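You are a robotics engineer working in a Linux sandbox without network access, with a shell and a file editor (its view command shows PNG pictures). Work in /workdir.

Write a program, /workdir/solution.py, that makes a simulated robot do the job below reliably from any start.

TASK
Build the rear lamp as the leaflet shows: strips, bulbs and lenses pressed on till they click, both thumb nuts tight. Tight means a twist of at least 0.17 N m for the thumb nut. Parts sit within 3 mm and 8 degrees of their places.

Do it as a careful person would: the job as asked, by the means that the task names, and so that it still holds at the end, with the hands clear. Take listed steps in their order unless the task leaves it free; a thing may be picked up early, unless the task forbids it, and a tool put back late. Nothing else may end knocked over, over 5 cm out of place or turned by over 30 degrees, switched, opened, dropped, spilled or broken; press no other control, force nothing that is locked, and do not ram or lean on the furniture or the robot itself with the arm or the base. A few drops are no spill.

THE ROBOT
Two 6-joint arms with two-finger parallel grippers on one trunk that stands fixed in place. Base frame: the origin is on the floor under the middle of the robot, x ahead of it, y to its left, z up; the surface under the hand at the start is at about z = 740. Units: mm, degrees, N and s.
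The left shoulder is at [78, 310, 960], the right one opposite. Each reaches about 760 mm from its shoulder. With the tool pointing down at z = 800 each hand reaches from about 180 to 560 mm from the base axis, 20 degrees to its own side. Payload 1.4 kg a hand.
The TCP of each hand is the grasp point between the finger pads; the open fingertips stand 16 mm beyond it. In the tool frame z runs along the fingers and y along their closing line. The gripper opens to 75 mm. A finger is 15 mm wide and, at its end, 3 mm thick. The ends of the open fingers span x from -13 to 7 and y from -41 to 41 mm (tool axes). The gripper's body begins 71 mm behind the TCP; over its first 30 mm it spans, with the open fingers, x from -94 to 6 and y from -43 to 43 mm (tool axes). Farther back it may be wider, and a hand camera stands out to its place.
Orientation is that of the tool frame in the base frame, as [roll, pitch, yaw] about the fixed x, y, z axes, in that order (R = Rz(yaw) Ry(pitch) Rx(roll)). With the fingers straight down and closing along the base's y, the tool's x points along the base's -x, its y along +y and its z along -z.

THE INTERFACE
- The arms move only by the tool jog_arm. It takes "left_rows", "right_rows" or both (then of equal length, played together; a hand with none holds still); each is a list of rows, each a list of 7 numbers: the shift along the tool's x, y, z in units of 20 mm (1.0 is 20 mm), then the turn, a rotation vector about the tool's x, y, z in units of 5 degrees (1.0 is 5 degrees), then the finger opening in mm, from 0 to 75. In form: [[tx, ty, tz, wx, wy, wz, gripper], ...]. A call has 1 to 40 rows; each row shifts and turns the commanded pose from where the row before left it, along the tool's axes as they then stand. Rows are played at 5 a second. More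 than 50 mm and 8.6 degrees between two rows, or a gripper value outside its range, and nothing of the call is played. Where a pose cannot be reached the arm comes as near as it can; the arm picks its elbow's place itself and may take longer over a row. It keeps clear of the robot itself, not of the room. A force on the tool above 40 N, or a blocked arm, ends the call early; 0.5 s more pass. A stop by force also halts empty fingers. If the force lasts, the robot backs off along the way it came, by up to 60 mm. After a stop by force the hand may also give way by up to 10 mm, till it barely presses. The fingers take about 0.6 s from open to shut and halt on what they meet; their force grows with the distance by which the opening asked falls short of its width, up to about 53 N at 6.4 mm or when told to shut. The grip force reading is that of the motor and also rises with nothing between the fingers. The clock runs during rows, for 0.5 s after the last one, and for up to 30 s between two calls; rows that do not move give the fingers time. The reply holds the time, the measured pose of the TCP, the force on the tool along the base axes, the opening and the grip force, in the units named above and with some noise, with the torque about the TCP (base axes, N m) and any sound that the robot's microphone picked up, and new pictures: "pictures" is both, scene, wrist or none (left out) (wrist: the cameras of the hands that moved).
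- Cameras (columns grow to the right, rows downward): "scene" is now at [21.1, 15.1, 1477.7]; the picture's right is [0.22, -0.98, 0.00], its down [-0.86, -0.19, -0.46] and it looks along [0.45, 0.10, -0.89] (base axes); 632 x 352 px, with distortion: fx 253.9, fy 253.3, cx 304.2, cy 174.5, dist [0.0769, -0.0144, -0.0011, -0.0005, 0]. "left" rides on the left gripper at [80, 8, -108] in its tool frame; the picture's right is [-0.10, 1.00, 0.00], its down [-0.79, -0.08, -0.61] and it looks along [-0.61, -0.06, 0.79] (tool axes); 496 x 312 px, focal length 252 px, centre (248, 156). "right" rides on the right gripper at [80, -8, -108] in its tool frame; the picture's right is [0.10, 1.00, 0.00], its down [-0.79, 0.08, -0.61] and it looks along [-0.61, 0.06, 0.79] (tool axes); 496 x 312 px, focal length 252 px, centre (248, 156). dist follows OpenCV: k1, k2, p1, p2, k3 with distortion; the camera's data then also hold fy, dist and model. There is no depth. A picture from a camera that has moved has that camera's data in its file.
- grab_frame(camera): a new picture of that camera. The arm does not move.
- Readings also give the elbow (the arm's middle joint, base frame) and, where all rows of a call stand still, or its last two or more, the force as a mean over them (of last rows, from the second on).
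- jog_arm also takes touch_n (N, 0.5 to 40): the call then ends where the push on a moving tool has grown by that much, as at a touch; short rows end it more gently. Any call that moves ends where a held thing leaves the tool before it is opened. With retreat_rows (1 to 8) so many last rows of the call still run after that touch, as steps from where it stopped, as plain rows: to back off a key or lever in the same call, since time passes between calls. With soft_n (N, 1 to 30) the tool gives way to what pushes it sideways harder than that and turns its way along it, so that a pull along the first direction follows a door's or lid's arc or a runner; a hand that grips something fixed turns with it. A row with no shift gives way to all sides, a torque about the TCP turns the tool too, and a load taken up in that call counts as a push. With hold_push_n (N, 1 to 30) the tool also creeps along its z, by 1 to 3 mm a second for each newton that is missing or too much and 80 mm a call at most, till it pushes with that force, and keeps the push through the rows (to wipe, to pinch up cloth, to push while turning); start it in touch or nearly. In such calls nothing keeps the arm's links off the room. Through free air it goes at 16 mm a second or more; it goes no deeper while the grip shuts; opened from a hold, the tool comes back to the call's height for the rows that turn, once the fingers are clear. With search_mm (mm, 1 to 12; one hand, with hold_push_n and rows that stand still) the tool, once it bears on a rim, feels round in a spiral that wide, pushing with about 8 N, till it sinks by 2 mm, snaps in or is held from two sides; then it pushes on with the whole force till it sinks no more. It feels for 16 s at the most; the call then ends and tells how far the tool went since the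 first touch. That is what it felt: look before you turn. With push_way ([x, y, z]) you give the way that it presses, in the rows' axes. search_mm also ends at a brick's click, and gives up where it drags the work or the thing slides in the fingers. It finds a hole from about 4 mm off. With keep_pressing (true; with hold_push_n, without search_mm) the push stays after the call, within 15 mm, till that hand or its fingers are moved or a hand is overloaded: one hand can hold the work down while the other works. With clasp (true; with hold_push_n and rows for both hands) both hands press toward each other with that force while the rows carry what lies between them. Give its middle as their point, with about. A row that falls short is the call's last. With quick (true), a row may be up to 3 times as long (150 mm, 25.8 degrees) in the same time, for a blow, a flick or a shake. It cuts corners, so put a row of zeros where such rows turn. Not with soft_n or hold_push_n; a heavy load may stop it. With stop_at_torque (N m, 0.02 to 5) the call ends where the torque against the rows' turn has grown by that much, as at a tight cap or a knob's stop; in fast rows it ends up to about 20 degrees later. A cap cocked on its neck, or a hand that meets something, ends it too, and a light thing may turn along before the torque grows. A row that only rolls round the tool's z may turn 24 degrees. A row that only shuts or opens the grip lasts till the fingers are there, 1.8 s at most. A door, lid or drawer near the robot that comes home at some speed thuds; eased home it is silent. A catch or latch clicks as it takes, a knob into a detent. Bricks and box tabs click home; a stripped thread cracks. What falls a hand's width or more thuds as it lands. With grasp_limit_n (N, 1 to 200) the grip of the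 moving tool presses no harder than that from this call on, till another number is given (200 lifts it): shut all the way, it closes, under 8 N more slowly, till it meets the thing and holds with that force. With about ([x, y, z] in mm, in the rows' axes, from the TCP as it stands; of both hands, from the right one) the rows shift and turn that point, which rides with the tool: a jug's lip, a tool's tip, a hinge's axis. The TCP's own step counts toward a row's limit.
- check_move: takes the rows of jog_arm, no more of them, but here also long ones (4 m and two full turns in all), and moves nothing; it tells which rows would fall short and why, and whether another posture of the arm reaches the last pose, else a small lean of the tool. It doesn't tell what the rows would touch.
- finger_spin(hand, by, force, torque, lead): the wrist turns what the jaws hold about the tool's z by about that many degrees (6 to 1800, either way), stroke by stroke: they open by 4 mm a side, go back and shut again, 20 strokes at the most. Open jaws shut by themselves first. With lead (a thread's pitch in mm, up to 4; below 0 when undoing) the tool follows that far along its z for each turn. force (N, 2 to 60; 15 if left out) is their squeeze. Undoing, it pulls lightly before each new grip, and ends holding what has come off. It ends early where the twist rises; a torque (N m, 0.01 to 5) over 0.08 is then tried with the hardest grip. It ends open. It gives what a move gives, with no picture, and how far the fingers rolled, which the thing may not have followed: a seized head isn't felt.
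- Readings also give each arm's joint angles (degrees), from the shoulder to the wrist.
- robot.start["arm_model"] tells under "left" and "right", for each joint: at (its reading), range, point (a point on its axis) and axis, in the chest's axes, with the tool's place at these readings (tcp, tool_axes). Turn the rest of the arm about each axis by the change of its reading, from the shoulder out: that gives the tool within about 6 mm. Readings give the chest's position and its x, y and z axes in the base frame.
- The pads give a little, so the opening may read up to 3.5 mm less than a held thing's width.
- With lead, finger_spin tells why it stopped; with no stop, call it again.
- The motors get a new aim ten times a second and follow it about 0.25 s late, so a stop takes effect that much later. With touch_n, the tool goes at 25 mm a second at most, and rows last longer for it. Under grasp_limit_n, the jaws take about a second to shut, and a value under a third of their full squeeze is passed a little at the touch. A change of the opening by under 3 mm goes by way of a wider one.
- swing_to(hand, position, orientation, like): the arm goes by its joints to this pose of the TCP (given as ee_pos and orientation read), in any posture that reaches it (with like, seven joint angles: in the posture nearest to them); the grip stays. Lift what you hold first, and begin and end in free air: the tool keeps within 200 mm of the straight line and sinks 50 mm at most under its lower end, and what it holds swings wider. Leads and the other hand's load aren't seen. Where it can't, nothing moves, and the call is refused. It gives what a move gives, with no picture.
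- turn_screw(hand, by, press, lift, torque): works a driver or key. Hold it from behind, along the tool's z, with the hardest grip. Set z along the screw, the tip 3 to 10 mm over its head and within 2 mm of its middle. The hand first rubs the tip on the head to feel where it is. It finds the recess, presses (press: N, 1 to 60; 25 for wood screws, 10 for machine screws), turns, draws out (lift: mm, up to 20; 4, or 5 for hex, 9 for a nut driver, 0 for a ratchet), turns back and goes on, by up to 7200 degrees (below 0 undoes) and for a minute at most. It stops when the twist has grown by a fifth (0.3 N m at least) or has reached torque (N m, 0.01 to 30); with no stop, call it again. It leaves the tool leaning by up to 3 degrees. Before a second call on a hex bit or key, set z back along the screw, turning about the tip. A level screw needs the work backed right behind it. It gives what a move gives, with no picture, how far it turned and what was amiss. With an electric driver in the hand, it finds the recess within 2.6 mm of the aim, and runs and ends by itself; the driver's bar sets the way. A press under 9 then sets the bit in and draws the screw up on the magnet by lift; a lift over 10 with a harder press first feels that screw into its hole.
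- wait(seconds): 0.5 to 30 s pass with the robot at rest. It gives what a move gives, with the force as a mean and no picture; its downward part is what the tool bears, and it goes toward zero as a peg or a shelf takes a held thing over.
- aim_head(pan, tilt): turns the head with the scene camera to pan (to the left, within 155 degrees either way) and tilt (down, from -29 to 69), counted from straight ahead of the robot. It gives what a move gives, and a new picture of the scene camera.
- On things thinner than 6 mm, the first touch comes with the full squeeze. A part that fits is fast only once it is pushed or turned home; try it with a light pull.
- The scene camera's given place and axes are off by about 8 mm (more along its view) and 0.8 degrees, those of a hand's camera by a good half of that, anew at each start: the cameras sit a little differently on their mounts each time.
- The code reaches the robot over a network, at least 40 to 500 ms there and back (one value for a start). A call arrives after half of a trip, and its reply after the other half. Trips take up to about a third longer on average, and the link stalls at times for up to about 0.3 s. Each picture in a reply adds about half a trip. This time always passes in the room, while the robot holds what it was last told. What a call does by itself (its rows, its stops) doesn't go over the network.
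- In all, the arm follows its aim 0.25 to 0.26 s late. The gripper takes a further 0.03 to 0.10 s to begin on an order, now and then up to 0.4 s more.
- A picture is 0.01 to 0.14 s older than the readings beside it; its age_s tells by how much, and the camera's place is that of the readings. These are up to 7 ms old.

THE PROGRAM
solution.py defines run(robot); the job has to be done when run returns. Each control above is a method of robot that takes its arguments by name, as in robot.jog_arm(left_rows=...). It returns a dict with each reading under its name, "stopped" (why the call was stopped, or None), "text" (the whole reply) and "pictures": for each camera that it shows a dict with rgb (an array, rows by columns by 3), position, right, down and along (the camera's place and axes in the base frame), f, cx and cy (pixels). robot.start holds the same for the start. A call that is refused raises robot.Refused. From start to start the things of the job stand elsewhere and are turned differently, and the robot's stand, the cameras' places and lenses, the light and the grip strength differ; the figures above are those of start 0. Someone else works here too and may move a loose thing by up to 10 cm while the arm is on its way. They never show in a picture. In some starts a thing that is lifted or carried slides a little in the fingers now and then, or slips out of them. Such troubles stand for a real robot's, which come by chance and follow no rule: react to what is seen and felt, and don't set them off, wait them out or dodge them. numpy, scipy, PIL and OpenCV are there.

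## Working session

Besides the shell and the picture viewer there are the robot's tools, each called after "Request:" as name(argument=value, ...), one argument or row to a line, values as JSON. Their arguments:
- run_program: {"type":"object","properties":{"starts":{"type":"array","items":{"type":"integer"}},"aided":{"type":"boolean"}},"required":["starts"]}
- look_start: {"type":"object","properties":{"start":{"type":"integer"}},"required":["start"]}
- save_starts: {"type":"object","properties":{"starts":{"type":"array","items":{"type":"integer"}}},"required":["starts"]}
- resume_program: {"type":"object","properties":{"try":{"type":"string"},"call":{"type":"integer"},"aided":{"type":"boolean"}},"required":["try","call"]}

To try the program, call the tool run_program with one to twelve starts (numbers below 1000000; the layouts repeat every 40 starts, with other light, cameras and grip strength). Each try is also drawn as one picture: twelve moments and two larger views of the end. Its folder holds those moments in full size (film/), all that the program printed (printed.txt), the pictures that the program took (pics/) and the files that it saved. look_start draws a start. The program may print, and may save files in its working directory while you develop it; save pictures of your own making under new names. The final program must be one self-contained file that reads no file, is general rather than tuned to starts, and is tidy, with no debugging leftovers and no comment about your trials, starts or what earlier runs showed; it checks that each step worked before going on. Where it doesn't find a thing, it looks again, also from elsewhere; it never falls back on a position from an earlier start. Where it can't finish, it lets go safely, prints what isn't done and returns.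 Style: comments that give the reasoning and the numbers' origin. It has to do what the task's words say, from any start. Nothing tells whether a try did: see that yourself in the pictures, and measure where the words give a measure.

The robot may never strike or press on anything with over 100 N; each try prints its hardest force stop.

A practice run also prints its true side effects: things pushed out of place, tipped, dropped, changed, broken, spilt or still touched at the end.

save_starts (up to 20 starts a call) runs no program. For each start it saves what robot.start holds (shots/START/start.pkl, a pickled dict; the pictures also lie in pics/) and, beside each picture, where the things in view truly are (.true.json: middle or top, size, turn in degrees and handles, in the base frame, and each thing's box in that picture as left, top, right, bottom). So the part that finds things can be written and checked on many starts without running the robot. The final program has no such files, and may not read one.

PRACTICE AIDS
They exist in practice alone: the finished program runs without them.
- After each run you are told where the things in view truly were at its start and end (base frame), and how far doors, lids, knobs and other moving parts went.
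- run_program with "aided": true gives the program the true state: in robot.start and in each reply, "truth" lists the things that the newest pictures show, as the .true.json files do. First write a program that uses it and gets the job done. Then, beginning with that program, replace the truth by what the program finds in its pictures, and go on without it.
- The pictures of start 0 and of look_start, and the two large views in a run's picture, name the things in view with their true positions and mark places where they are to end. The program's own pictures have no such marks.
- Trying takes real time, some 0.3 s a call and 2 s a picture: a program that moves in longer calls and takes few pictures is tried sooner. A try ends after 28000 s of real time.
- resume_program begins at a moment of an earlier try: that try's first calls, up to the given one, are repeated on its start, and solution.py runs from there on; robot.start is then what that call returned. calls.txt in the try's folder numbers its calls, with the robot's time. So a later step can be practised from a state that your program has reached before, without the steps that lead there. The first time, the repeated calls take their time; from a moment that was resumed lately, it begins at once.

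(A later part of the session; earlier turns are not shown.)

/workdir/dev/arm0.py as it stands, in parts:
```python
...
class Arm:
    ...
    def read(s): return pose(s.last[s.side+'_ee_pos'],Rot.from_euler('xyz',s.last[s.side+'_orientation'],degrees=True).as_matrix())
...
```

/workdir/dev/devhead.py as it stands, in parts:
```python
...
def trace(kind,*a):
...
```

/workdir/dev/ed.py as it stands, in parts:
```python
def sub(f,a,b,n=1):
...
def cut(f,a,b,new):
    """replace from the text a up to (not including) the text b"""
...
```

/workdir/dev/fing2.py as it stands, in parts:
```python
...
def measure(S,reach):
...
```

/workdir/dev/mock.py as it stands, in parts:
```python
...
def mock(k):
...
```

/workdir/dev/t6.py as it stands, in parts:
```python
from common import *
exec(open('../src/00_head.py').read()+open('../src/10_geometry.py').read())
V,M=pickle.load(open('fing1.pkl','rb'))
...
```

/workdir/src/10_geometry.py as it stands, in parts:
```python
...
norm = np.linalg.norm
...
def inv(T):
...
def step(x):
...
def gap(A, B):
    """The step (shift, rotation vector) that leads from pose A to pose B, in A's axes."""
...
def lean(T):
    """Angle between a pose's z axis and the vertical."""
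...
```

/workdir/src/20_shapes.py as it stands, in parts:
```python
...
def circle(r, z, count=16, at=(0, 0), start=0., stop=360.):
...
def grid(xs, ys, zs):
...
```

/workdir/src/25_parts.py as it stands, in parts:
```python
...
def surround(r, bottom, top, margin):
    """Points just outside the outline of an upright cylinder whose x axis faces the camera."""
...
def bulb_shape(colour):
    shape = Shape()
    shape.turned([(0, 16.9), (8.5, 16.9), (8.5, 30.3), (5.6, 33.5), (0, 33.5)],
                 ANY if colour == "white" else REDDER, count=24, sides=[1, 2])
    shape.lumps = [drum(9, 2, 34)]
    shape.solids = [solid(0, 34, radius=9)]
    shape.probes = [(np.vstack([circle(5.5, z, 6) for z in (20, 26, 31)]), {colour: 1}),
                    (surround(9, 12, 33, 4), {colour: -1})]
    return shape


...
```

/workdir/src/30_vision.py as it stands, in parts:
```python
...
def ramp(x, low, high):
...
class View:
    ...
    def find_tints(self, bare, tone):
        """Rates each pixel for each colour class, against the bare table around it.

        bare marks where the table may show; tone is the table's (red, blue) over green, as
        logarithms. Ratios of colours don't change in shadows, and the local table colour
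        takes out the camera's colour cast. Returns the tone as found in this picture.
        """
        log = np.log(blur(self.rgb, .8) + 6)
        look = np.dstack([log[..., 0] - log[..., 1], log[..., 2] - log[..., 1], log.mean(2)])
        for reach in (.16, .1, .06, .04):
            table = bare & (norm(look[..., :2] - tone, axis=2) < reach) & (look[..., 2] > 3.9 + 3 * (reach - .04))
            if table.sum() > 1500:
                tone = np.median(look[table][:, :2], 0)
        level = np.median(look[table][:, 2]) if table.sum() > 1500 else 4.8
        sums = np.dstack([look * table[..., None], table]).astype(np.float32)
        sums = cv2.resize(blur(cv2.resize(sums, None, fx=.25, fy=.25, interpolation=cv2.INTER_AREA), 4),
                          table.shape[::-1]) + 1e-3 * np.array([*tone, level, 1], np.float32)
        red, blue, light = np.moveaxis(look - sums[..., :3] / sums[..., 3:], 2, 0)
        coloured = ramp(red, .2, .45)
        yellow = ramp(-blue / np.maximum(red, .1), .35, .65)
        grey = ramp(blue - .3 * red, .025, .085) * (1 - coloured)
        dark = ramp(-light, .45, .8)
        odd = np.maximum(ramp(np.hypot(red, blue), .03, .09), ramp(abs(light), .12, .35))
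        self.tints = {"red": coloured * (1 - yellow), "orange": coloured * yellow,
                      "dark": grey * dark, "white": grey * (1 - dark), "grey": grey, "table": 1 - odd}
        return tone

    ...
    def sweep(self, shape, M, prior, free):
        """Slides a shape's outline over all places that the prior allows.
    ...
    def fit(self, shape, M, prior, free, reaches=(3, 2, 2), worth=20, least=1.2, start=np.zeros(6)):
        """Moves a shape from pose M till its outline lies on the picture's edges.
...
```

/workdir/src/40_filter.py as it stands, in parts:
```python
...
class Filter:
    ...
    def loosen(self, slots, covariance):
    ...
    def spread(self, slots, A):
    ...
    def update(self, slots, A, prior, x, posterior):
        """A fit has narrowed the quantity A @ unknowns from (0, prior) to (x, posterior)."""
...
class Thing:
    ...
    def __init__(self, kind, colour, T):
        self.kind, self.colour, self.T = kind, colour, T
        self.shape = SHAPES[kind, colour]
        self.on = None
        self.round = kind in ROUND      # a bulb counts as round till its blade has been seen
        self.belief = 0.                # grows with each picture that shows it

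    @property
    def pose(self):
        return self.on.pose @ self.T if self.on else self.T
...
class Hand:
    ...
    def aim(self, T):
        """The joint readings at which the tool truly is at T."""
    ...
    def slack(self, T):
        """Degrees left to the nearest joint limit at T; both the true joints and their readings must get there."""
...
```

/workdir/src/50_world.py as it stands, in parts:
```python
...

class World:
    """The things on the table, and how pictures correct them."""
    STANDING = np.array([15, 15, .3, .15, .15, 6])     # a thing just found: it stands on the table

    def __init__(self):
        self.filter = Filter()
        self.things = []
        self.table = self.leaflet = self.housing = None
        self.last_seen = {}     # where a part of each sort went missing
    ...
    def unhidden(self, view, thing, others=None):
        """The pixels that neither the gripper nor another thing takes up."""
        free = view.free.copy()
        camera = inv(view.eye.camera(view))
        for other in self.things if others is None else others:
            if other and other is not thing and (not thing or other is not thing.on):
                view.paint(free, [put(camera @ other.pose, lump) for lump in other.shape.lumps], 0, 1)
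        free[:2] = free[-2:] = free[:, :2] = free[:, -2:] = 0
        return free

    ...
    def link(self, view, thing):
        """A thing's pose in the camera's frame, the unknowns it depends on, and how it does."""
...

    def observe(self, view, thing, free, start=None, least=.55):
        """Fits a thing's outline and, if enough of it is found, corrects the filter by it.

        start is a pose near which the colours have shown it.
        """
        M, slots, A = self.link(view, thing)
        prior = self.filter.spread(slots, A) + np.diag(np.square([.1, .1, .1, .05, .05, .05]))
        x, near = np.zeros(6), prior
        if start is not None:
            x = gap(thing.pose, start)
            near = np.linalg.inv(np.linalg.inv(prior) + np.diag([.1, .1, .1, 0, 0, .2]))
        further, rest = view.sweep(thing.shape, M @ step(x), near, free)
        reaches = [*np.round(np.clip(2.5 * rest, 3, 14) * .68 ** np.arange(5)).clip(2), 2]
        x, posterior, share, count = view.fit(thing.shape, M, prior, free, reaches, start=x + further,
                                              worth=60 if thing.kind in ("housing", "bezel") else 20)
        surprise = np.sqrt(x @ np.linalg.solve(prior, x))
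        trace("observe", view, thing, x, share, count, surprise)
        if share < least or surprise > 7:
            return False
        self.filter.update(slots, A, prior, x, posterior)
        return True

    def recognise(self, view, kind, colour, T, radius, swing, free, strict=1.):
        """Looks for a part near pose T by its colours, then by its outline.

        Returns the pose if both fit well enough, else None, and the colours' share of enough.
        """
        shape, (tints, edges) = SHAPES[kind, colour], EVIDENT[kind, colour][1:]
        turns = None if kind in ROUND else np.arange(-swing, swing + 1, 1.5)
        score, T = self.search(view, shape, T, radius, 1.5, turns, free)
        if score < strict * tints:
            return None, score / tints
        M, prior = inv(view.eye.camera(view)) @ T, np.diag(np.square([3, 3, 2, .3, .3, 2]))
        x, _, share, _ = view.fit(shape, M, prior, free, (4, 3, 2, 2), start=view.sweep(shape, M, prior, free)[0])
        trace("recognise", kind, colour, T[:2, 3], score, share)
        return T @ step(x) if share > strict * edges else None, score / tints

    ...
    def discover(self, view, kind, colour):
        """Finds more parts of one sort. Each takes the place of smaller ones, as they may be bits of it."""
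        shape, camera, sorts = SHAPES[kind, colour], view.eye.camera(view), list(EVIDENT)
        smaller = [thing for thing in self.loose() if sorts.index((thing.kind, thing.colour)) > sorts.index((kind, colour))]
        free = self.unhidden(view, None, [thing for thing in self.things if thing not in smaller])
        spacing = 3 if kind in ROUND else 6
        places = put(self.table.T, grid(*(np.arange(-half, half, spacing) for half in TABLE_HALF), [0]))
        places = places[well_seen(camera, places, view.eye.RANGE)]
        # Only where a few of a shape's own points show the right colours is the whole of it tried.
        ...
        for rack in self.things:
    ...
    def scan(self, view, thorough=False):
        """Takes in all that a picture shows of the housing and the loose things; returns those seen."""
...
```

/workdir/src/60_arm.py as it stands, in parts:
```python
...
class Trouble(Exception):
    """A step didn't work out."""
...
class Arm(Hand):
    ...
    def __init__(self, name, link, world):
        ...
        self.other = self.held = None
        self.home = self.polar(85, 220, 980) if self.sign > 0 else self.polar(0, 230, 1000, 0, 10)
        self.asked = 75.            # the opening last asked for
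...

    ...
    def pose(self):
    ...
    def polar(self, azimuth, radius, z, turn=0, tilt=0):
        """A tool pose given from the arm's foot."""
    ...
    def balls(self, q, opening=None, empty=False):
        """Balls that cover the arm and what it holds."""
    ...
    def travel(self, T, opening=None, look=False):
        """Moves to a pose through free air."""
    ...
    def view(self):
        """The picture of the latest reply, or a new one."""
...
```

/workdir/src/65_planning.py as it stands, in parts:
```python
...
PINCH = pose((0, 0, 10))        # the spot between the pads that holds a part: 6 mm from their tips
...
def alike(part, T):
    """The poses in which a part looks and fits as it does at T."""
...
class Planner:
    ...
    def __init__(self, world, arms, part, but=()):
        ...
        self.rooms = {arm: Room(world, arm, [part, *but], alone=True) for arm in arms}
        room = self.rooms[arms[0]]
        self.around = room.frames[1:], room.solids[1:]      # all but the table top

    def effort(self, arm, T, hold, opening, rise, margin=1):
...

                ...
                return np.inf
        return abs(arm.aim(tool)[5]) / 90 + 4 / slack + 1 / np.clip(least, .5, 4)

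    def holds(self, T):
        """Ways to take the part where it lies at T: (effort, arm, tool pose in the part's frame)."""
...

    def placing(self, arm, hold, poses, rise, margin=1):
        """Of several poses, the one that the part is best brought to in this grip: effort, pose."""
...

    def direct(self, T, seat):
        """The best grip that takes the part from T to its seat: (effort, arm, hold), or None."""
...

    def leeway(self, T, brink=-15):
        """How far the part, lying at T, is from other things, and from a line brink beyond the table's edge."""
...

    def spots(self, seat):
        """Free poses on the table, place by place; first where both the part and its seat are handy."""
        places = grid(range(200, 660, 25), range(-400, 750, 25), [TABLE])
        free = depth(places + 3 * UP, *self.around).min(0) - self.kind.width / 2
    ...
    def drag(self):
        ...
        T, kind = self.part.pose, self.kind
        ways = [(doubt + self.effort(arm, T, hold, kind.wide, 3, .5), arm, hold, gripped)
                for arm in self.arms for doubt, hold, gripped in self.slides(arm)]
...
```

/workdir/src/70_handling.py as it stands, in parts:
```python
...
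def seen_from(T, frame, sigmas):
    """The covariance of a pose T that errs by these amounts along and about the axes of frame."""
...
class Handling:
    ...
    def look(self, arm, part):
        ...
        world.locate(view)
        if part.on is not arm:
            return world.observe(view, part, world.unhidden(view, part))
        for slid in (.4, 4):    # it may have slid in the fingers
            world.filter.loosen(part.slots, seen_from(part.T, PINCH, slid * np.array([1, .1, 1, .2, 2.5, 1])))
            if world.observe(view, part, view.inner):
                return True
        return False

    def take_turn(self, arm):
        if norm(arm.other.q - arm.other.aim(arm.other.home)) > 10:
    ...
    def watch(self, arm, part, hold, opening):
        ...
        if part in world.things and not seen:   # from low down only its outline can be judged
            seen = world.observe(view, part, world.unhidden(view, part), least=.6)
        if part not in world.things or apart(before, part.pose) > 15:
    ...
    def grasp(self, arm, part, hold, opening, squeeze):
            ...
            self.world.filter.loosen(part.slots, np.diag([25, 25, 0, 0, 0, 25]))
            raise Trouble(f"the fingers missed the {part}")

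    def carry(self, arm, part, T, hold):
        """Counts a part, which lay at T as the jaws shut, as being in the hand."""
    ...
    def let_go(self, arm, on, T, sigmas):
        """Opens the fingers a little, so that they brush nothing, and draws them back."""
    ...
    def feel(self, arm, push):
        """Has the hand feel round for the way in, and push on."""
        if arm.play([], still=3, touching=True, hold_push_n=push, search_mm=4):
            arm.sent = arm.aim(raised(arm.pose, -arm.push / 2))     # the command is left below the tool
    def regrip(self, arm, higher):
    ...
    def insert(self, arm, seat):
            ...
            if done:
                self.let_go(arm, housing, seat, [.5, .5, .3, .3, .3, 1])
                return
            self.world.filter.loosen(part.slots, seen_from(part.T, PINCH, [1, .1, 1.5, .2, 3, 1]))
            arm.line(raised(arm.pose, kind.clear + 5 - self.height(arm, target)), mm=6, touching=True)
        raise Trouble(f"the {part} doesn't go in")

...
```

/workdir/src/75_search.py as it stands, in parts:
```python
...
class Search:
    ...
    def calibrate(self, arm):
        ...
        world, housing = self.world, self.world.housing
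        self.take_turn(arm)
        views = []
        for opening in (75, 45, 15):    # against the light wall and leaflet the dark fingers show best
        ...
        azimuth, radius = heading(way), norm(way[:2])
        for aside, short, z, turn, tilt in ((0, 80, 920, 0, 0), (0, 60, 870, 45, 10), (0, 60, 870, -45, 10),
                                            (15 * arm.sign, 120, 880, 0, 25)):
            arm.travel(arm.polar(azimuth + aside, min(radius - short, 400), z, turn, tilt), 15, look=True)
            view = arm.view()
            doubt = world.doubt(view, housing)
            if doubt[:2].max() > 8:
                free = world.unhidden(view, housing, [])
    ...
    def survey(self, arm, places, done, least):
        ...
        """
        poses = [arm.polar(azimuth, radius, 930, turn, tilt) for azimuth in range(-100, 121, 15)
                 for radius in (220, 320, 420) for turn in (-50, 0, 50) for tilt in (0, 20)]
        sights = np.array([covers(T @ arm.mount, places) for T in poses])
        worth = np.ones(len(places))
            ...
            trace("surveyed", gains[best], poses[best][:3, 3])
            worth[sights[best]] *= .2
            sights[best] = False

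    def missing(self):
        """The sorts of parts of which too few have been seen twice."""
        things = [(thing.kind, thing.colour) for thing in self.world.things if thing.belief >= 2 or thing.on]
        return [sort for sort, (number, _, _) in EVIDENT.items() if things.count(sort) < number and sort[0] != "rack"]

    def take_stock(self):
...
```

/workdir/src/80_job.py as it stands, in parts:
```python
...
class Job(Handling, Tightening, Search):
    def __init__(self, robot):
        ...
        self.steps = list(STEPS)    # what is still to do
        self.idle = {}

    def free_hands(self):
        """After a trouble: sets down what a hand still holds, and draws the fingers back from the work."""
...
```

```bash
cd /workdir; cat > /tmp/e.py <<'E'
exec(open('/workdir/dev/ed.py').read())
# --- vision
sub('30_vision.py','''"grey": grey, "table": 1 - odd}''','''"grey": grey, "table": 1 - odd,
                      "bright": grey * ramp(light, .02, .16)}''')
sub('25_parts.py','''    shape.probes = [(np.vstack([circle(5.5, z, 6) for z in (20, 26, 31)]), {colour: 1}),
                    (surround(9, 12, 33, 4), {colour: -1})]''','''    tints = {"white": .4, "bright": .6} if colour == "white" else {colour: 1}     # brighter than bezel and rack
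    shape.probes = [(np.vstack([circle(5.5, z, 6) for z in (20, 26, 31)]), tints),
                    (surround(9, 12, 33, 4), {name: -weight for name, weight in tints.items()})]''')
sub('50_world.py','''            if other and other is not thing and (not thing or other is not thing.on):
''','''            if other and other is not thing and (not thing or hides(other, thing)):
''')
sub('50_world.py','''class World:''','''def hides(other, thing):
    """Whether one thing may hide another. A bulb stands out over the bezel that lies around it."""
    return other is not thing.on and (other.kind, thing.kind) != ("bezel", "bulb")


class World:''')
sub('50_world.py','''        free = self.unhidden(view, None, [thing for thing in self.things if thing not in smaller])''',
'''        free = self.unhidden(view, None, [thing for thing in self.things if thing not in smaller
                                          and (thing.kind, kind) != ("bezel", "bulb")])''')
cut('50_world.py','    def observe(','    def recognise(','''    def measure(self, view, thing, M, prior, free, start):
        """Fits a thing's outline: the step to it, its covariance, and the share found (0 if it can't be)."""
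        x, near = np.zeros(6), prior
        if start is not None:
            x = gap(thing.pose, start)
            near = np.linalg.inv(np.linalg.inv(prior) + np.diag([.1, .1, .1, 0, 0, .2]))
        further, rest = view.sweep(thing.shape, M @ step(x), near, free)
        reaches = [*np.round(np.clip(2.5 * rest, 3, 14) * .68 ** np.arange(5)).clip(2), 2]
        x, posterior, share, count = view.fit(thing.shape, M, prior, free, reaches, start=x + further,
                                              worth=60 if thing.kind in ("housing", "bezel") else 20)
        surprise = np.sqrt(x @ np.linalg.solve(prior, x))
        trace("observe", view, thing, x, share, count, surprise)
        return x, posterior, share * (surprise < 7)

    def observe(self, view, thing, free, start=None, least=.55, moved=None):
        """Corrects the filter by a thing's outline, if at least this share of it is found.

        start is a pose near which the colours have shown it. moved is the covariance of a move
        that it may have made; that is only believed if the outline fits clearly better so.
        """
        M, slots, A = self.link(view, thing)
        prior = self.filter.spread(slots, A) + np.diag(np.square([.1, .1, .1, .05, .05, .05]))
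        x, posterior, share = self.measure(view, thing, M, prior, free, start)
        if moved is not None and share < .85:
            other = self.measure(view, thing, M, prior + moved, free, start)
            if other[2] > max(share + .15, least):
                (x, posterior, share), prior = other, prior + moved
                self.filter.loosen(thing.slots, moved)
        if share >= least:
            self.filter.update(slots, A, prior, x, posterior)
        return share >= least

''')
# --- handling
cut('70_handling.py','        if part.on is not arm:\n','    def take_turn','''        if part.on is not arm:
            return world.observe(view, part, world.unhidden(view, part), least=.45,
                                 moved=np.diag(np.square([4, 4, 5, 6, 6, 4])))
        sliding = seen_from(part.T, PINCH, [1, .1, 1, .2, 2.5, 1])      # all that the pads leave free
        world.filter.loosen(part.slots, .3 ** 2 * sliding)
        return world.observe(view, part, view.inner, least=.45, moved=4 ** 2 * sliding)

''')
sub('70_handling.py','least=.6)','least=.45)')
sub('70_handling.py','hold_push_n=push, search_mm=4):','hold_push_n=push, search_mm=4,\n                    push_way=(-arm.pose[2, :3]).tolist()):')
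# --- arms
sub('60_arm.py','self.polar(0, 230, 1000, 0, 10)','self.polar(0, 260, 1190, 0, 60)')
E
python /tmp/e.py; python dev/build.py exp/base.py; cat > /tmp/a.py <<'E'
from mock import *
job=mock(0); a=job.arms[1]
for r,z,t in ((230,1000,10),(260,1190,60),(220,1200,60),(200,1200,70),(250,1250,80),(200,1250,80)):
    T=a.polar(0,r,z,0,t); b=a.balls(a.aim(T),75); print(r,z,t,a.aim(T).round(),round(a.slack(T)),'lowest beyond x=150',(b[:,2]-b[:,3])[b[:,0]>150].min().round(),'xmax',(b[:,0]+b[:,3]).max().round(),'xmin',(b[:,0]-b[:,3]).min().round())
E
cd dev; PYTHONPATH=. python /tmp/a.py
```

```text
built 2192Traceback (most recent call last):
  File "/tmp/a.py", line 1, in <module>
    from mock import *
  File "/workdir/dev/mock.py", line 2, in <module>
    from off import *
  File "/workdir/dev/off.py", line 3, in <module>
    exec(compile(open('/workdir/solution.py').read(),'/workdir/solution.py','exec'))
    ~~~~^^^^^^^^^^^^^^^^^^^^^^^^^^^^^^^^^^^^^^^^^^^^^^^^^^^^^^^^^^^^^^^^^^^^^^^^^^^^
  File "/workdir/solution.py", line 5, in <module>
    import cv2
ModuleNotFoundError: No module named 'cv2'
```

```bash
cd /workdir; cp /tmp/a.py dev/tmp.py; python dev/tmp.py
```

```text
230 1000 10 [  0.  -9. 107.  72.  90.  -0.] 16 lowest beyond x=150 983.0 xmax 372.0 xmin -12.0
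260 1190 60 [  0. -32.  95.  57.  90.  -0.] 31 lowest beyond x=150 1162.0 xmax 336.0 xmin -110.0
220 1200 60 [  0. -36.  93.  64.  90.  -0.] 24 lowest beyond x=150 1186.0 xmax 296.0 xmin -129.0
200 1200 70 [  0. -49. 104.  55.  90.  -0.] 33 lowest beyond x=150 1188.0 xmax 277.0 xmin -170.0
250 1250 80 [  0. -42. 101.  41.  90.  -0.] 46 lowest beyond x=150 1173.0 xmax 327.0 xmin -149.0
200 1250 80 [  0. -49. 100.  50.  90.  -0.] 38 lowest beyond x=150 1227.0 xmax 277.0 xmin -172.0
```

```bash
cd /workdir; cat > /tmp/e.py <<'E'
exec(open('/workdir/dev/ed.py').read())
sub('65_planning.py','/ 90 + 4 / slack +','/ 90 + 8 / slack +')
cut('65_planning.py','    def holds(self, T):','    def placing(','''    def grips(self):
        """The tool's possible poses in the part's frame."""
        kind = self.kind
        turns = {"strip": (0, 180), "bezel": (-36, -18, 0, 18, 36, 144, 162, 180, 198, 216)}.get(
            self.part.kind, range(0, 360, 15))
        return [kind.hold(point, turn, tilt) for tilt in ((20, 30, 40, 47) if kind.tilt else (0, 10, 20, 30, 40, 47))
                for point in kind.points for turn in turns]

    def distrust(self, arm, hold):
        """A grip counts as worse the more it slants, and the more it is like one that has failed."""
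        return abs(180 - lean(hold) - self.kind.tilt) / 20 + sum(
            1 + 3 * (norm(gap(hold, failed)[3:]) < 25) for name, failed in self.part.failures if name == arm.name)

    def holds(self, T):
        """Ways to take the part where it lies at T: (effort, arm, hold), the best first."""
        ways = [(self.effort(arm, T, hold, self.kind.open, 5) + self.distrust(arm, hold), arm, hold)
                for hold in self.grips() for arm in self.arms]
        return sorted((way for way in ways if way[0] < np.inf), key=lambda way: way[0])

''')
cut('65_planning.py','    def direct(self, T, seat):','    def leeway(','''    def seating(self, arm, hold, seat):
        """The effort of bringing the part to its seat in a grip."""
        # For a round part the turn of the grip makes no difference.
        key = arm, round(lean(hold)) if self.part.round else hold.tobytes()
        if key not in self.seatings:
            effort = self.placing(arm, hold, alike(self.part, seat), self.kind.clear + 5)[0]
            self.seatings[key] = effort + abs(180 - lean(hold) - self.kind.tilt) / 20
        return self.seatings[key]

    def direct(self, T, seat):
        """The best grip that takes the part from T to its seat: (effort, arm, hold).

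        None if there is none, or only one so awkward at the seat that it is better to regrip.
        """
        easiest = min(self.seating(arm, hold, seat) for hold in self.grips() for arm in self.arms)
        ways = [(effort + self.seating(arm, hold, seat), arm, hold) for effort, arm, hold in self.holds(T)
                if self.seating(arm, hold, seat) < easiest + 1.7]
        return min(ways, key=lambda way: way[0], default=None)

''')
sub('65_planning.py','''        room = self.rooms[arms[0]]
''','''        self.seatings = {}
        room = self.rooms[arms[0]]
''')
sub('65_planning.py','grid(range(200, 660, 25)','grid(range(240, 660, 25)')
sub('65_planning.py','ways = [(doubt + self.effort(arm, T, hold, kind.wide, 3, .5), arm, hold, gripped)','ways = [(doubt + self.effort(arm, T, hold, kind.wide, 3, .5) + self.distrust(arm, hold) / 3, arm, hold, gripped)')
sub('40_filter.py','''shows it

''','''shows it
        self.failures = []              # the arms and grips with which it went wrong

''')
sub('70_handling.py','''        self.take_turn(arm)
        looks =''','''        part.failures.append((arm.name, hold))      # till it has worked
        self.take_turn(arm)
        looks =''')
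sub('70_handling.py','''            raise Trouble(f"the fingers missed the {part}")
''','''            raise Trouble(f"the fingers missed the {part}")
        part.failures.pop()
''')
sub('70_handling.py','''        raise Trouble(f"the {part} doesn't go in")''','''        part.failures.append((arm.name, inv(part.T)))
        raise Trouble(f"the {part} doesn't go in")''')
# --- calibration and survey
cut('75_search.py','        for aside, short, z, turn, tilt in','            view = arm.view()\n            doubt','''        for aside, short, z, turn, tilt in ((0, 80, 920, 0, 0), (0, 60, 870, 45, 10), (0, 60, 870, -45, 10),
                                            (15 * arm.sign, 120, 880, 0, 25)):
            # Closer to the arm's foot, a slanting hand would meet it.
            T = arm.polar(azimuth + aside, np.clip(radius - short, 200 + 5 * tilt, 400), z, turn, tilt)
            arm.travel(arm.near(T), 15, look=True)
''')
cut('75_search.py','        poses = [arm.polar(azimuth, radius, 930','        sights =','''        self.surveys += 1       # each one looks from somewhat other points
        poses = [arm.polar(azimuth + 4 * (self.surveys % 4), radius, z, turn, tilt) for azimuth, radius, z, turn, tilt in
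                 combinations(range(-105, 121, 15), (240, 330, 420, 490), (930, 870), (-90, -50, 0, 50, 90), (0, 20))]
''')
cut('75_search.py','            self.take_turn(arm)\n            arm.travel(poses[best]','    def missing','''            worth[sights[best]] *= .2
            sights[best] = False
            self.take_turn(arm)
            arm.travel(poses[best], 15, look=True)
            self.world.scan(arm.view(), thorough=True)
            trace("surveyed", gains[best], poses[best][:3, 3])

''')
sub('00_head.py','import cv2\n','from itertools import product\n\nimport cv2\n')
sub('75_search.py','combinations(','product(')
sub('80_job.py','        self.idle = {}\n','        self.idle = {}\n        self.surveys = 0\n')
# --- seated?
sub('70_handling.py','''                self.let_go(arm, housing, seat, [.5, .5, .3, .3, .3, 1])
                return
''','''                self.let_go(arm, housing, seat, [.5, .5, .3, .3, .3, 1])
                trace("seated", gap(seat, part.T))
                return
''')
E
python /tmp/e.py; python dev/build.py exp/base.py; cd dev; export OMP_NUM_THREADS=1; (python t43.py $(seq 0 2 39) > /tmp/p0.txt 2>&1 &  python t43.py $(seq 1 2 39) > /tmp/p5.txt 2>&1; wait); sort -n /tmp/p0.txt /tmp/p5.txt | sed -E 's/ (st|cu|le|nu|be)[LR](0|10|20)\b//g; s/ bu[LR]30//g; s/nip\[[^]]*\] //g' | cut -c1-170
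```

```text
built 2217
0 cuL30 cuR30 leL30 [l30 0] [r30 0] 19s
1 {strip 534 l t0 turn20 by90} buR40 leL30 [l30 0] [l30 0] 17s
2 (cu606R30) (cu660L47) {lens 720 l t62 turn0 by130} [l30 0] [l30 0] 19s
3 stL30 cuL30 (cu299R0) leL40 [l20 20] [l30 0] 20s
4 (cu497R10) buL40 leL30 [l30 0] [l31 0] 21s
5 leL30 [l31 0] [l31 0] 17s
6 (cu670L47) (bu654R47) buL47 (le678L47) [l30 0] [l29 10] 18s
7 (cu538R20) cuL30 buR47 (le638L40) leL30 nuL40 [l30 0] [l29 10] 19s
8 (cu544R20) cuR30 buL40 buL40 leL40 (nu318R0) [l30 0] [r29 10] 21s
9 cuL30 leL30 (nu317R0) [l30 0] [l30 0] 20s
10 cuR30 buL40 [l31 0] [l30 0] 17s
11 leL30 nuL30 [l30 0] [l31 0] 16s
12 cuL30 (cu409R0) (le625L40) leL30 [l30 0] [l30 0] 20s
13 stL30 (cu640L40) (cu272R0) buR40 buR47 leL30 [r30 0] [l30 0] 20s
14 stL30 buL40 [l31 0] [l30 0] 20s
15 cuR40 cuR30 cuL30 buL40 leL30 leL30 [l31 0] [r22 20] 14s
16 (cu625L40) cuR30 buL47 (nu611R30) [l30 0] [r29 10] 17s
17 {strip 206 l t40 turn0 by130} cuL30 [l30 0] [l30 0] 18s
18 cuR30 (nu498R10) [l30 0] [l30 10] 20s
19 (cu516R10) {cup 721 l t56 turn0 by130} buR40 buR40 leL30 leL40 [l30 0] [r29 10] 17s
20 cuL30 buR47 [l31 0] [l30 0] 19s
21 {strip 580 l t30 turn-40 by130} (cu634L40) (le642L40) [l31 0] [l30 0] 21s
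22 cuL30 (cu679L47) (bu369R30) leL30 leL40 (nu644L40) [l30 0] [r29 10] 20s
23 {strip 590 r t47 turn-20 by60} (cu590R30) cuL30 leL30 [l31 0] [r30 0] 22s
24 (cu532R20) leL30 (nu548R20) [l30 0] [r31 0] 24s
25 {strip 652 l t47 turn20 by130} cuL30 {cup 705 l t56 turn0 by130} cuL40 leL40 [l29 10] [l29 10] 18s
26 cuL30 cuL30 buL40 (nu529R20) [l31 0] [r31 0] 21s
27 (be202R40) (nu543R20) [l31 0] [l30 0] 23s
28 {bezel 127 l t0 turn0 by90} [l30 0] nuL30 [l31 0] 15s
29 buL40 {bulb 669 r t58 turn0 by130} (le620L40) (nu379R0) [l30 0] [r30 0] 23s
30 [l31 0] [l30 0] 21s
31 (cu681R47) cuR30 (bu520R30) [l30 0] [l30 0] 21s
32 buL40 [l30 0] [r30 0] 20s
33 cuL30 {nut 710 l t56 turn0 by60} (nu710L47) [l30 0] [l30 0] 17s
34 cuL30 (cu499R10) cuL30 (le624L40) nuL30 [l30 0] [l29 10] 18s
35 buR40 (nu300R0) [l31 0] [l30 0] 22s
36 cuL30 {lens 743 l t64 turn0 by130} leL30 [l30 0] [l30 0] 16s
37 cuL30 cuL30 (le651L47) nuL30 [l30 0] [l30 0] 19s
38 (cu517R10) cuR30 nuL30 [l30 0] [l29 10] 18s
39 (cu484R10) (nu559R20) [l30 0] [l30 0] 20s
```

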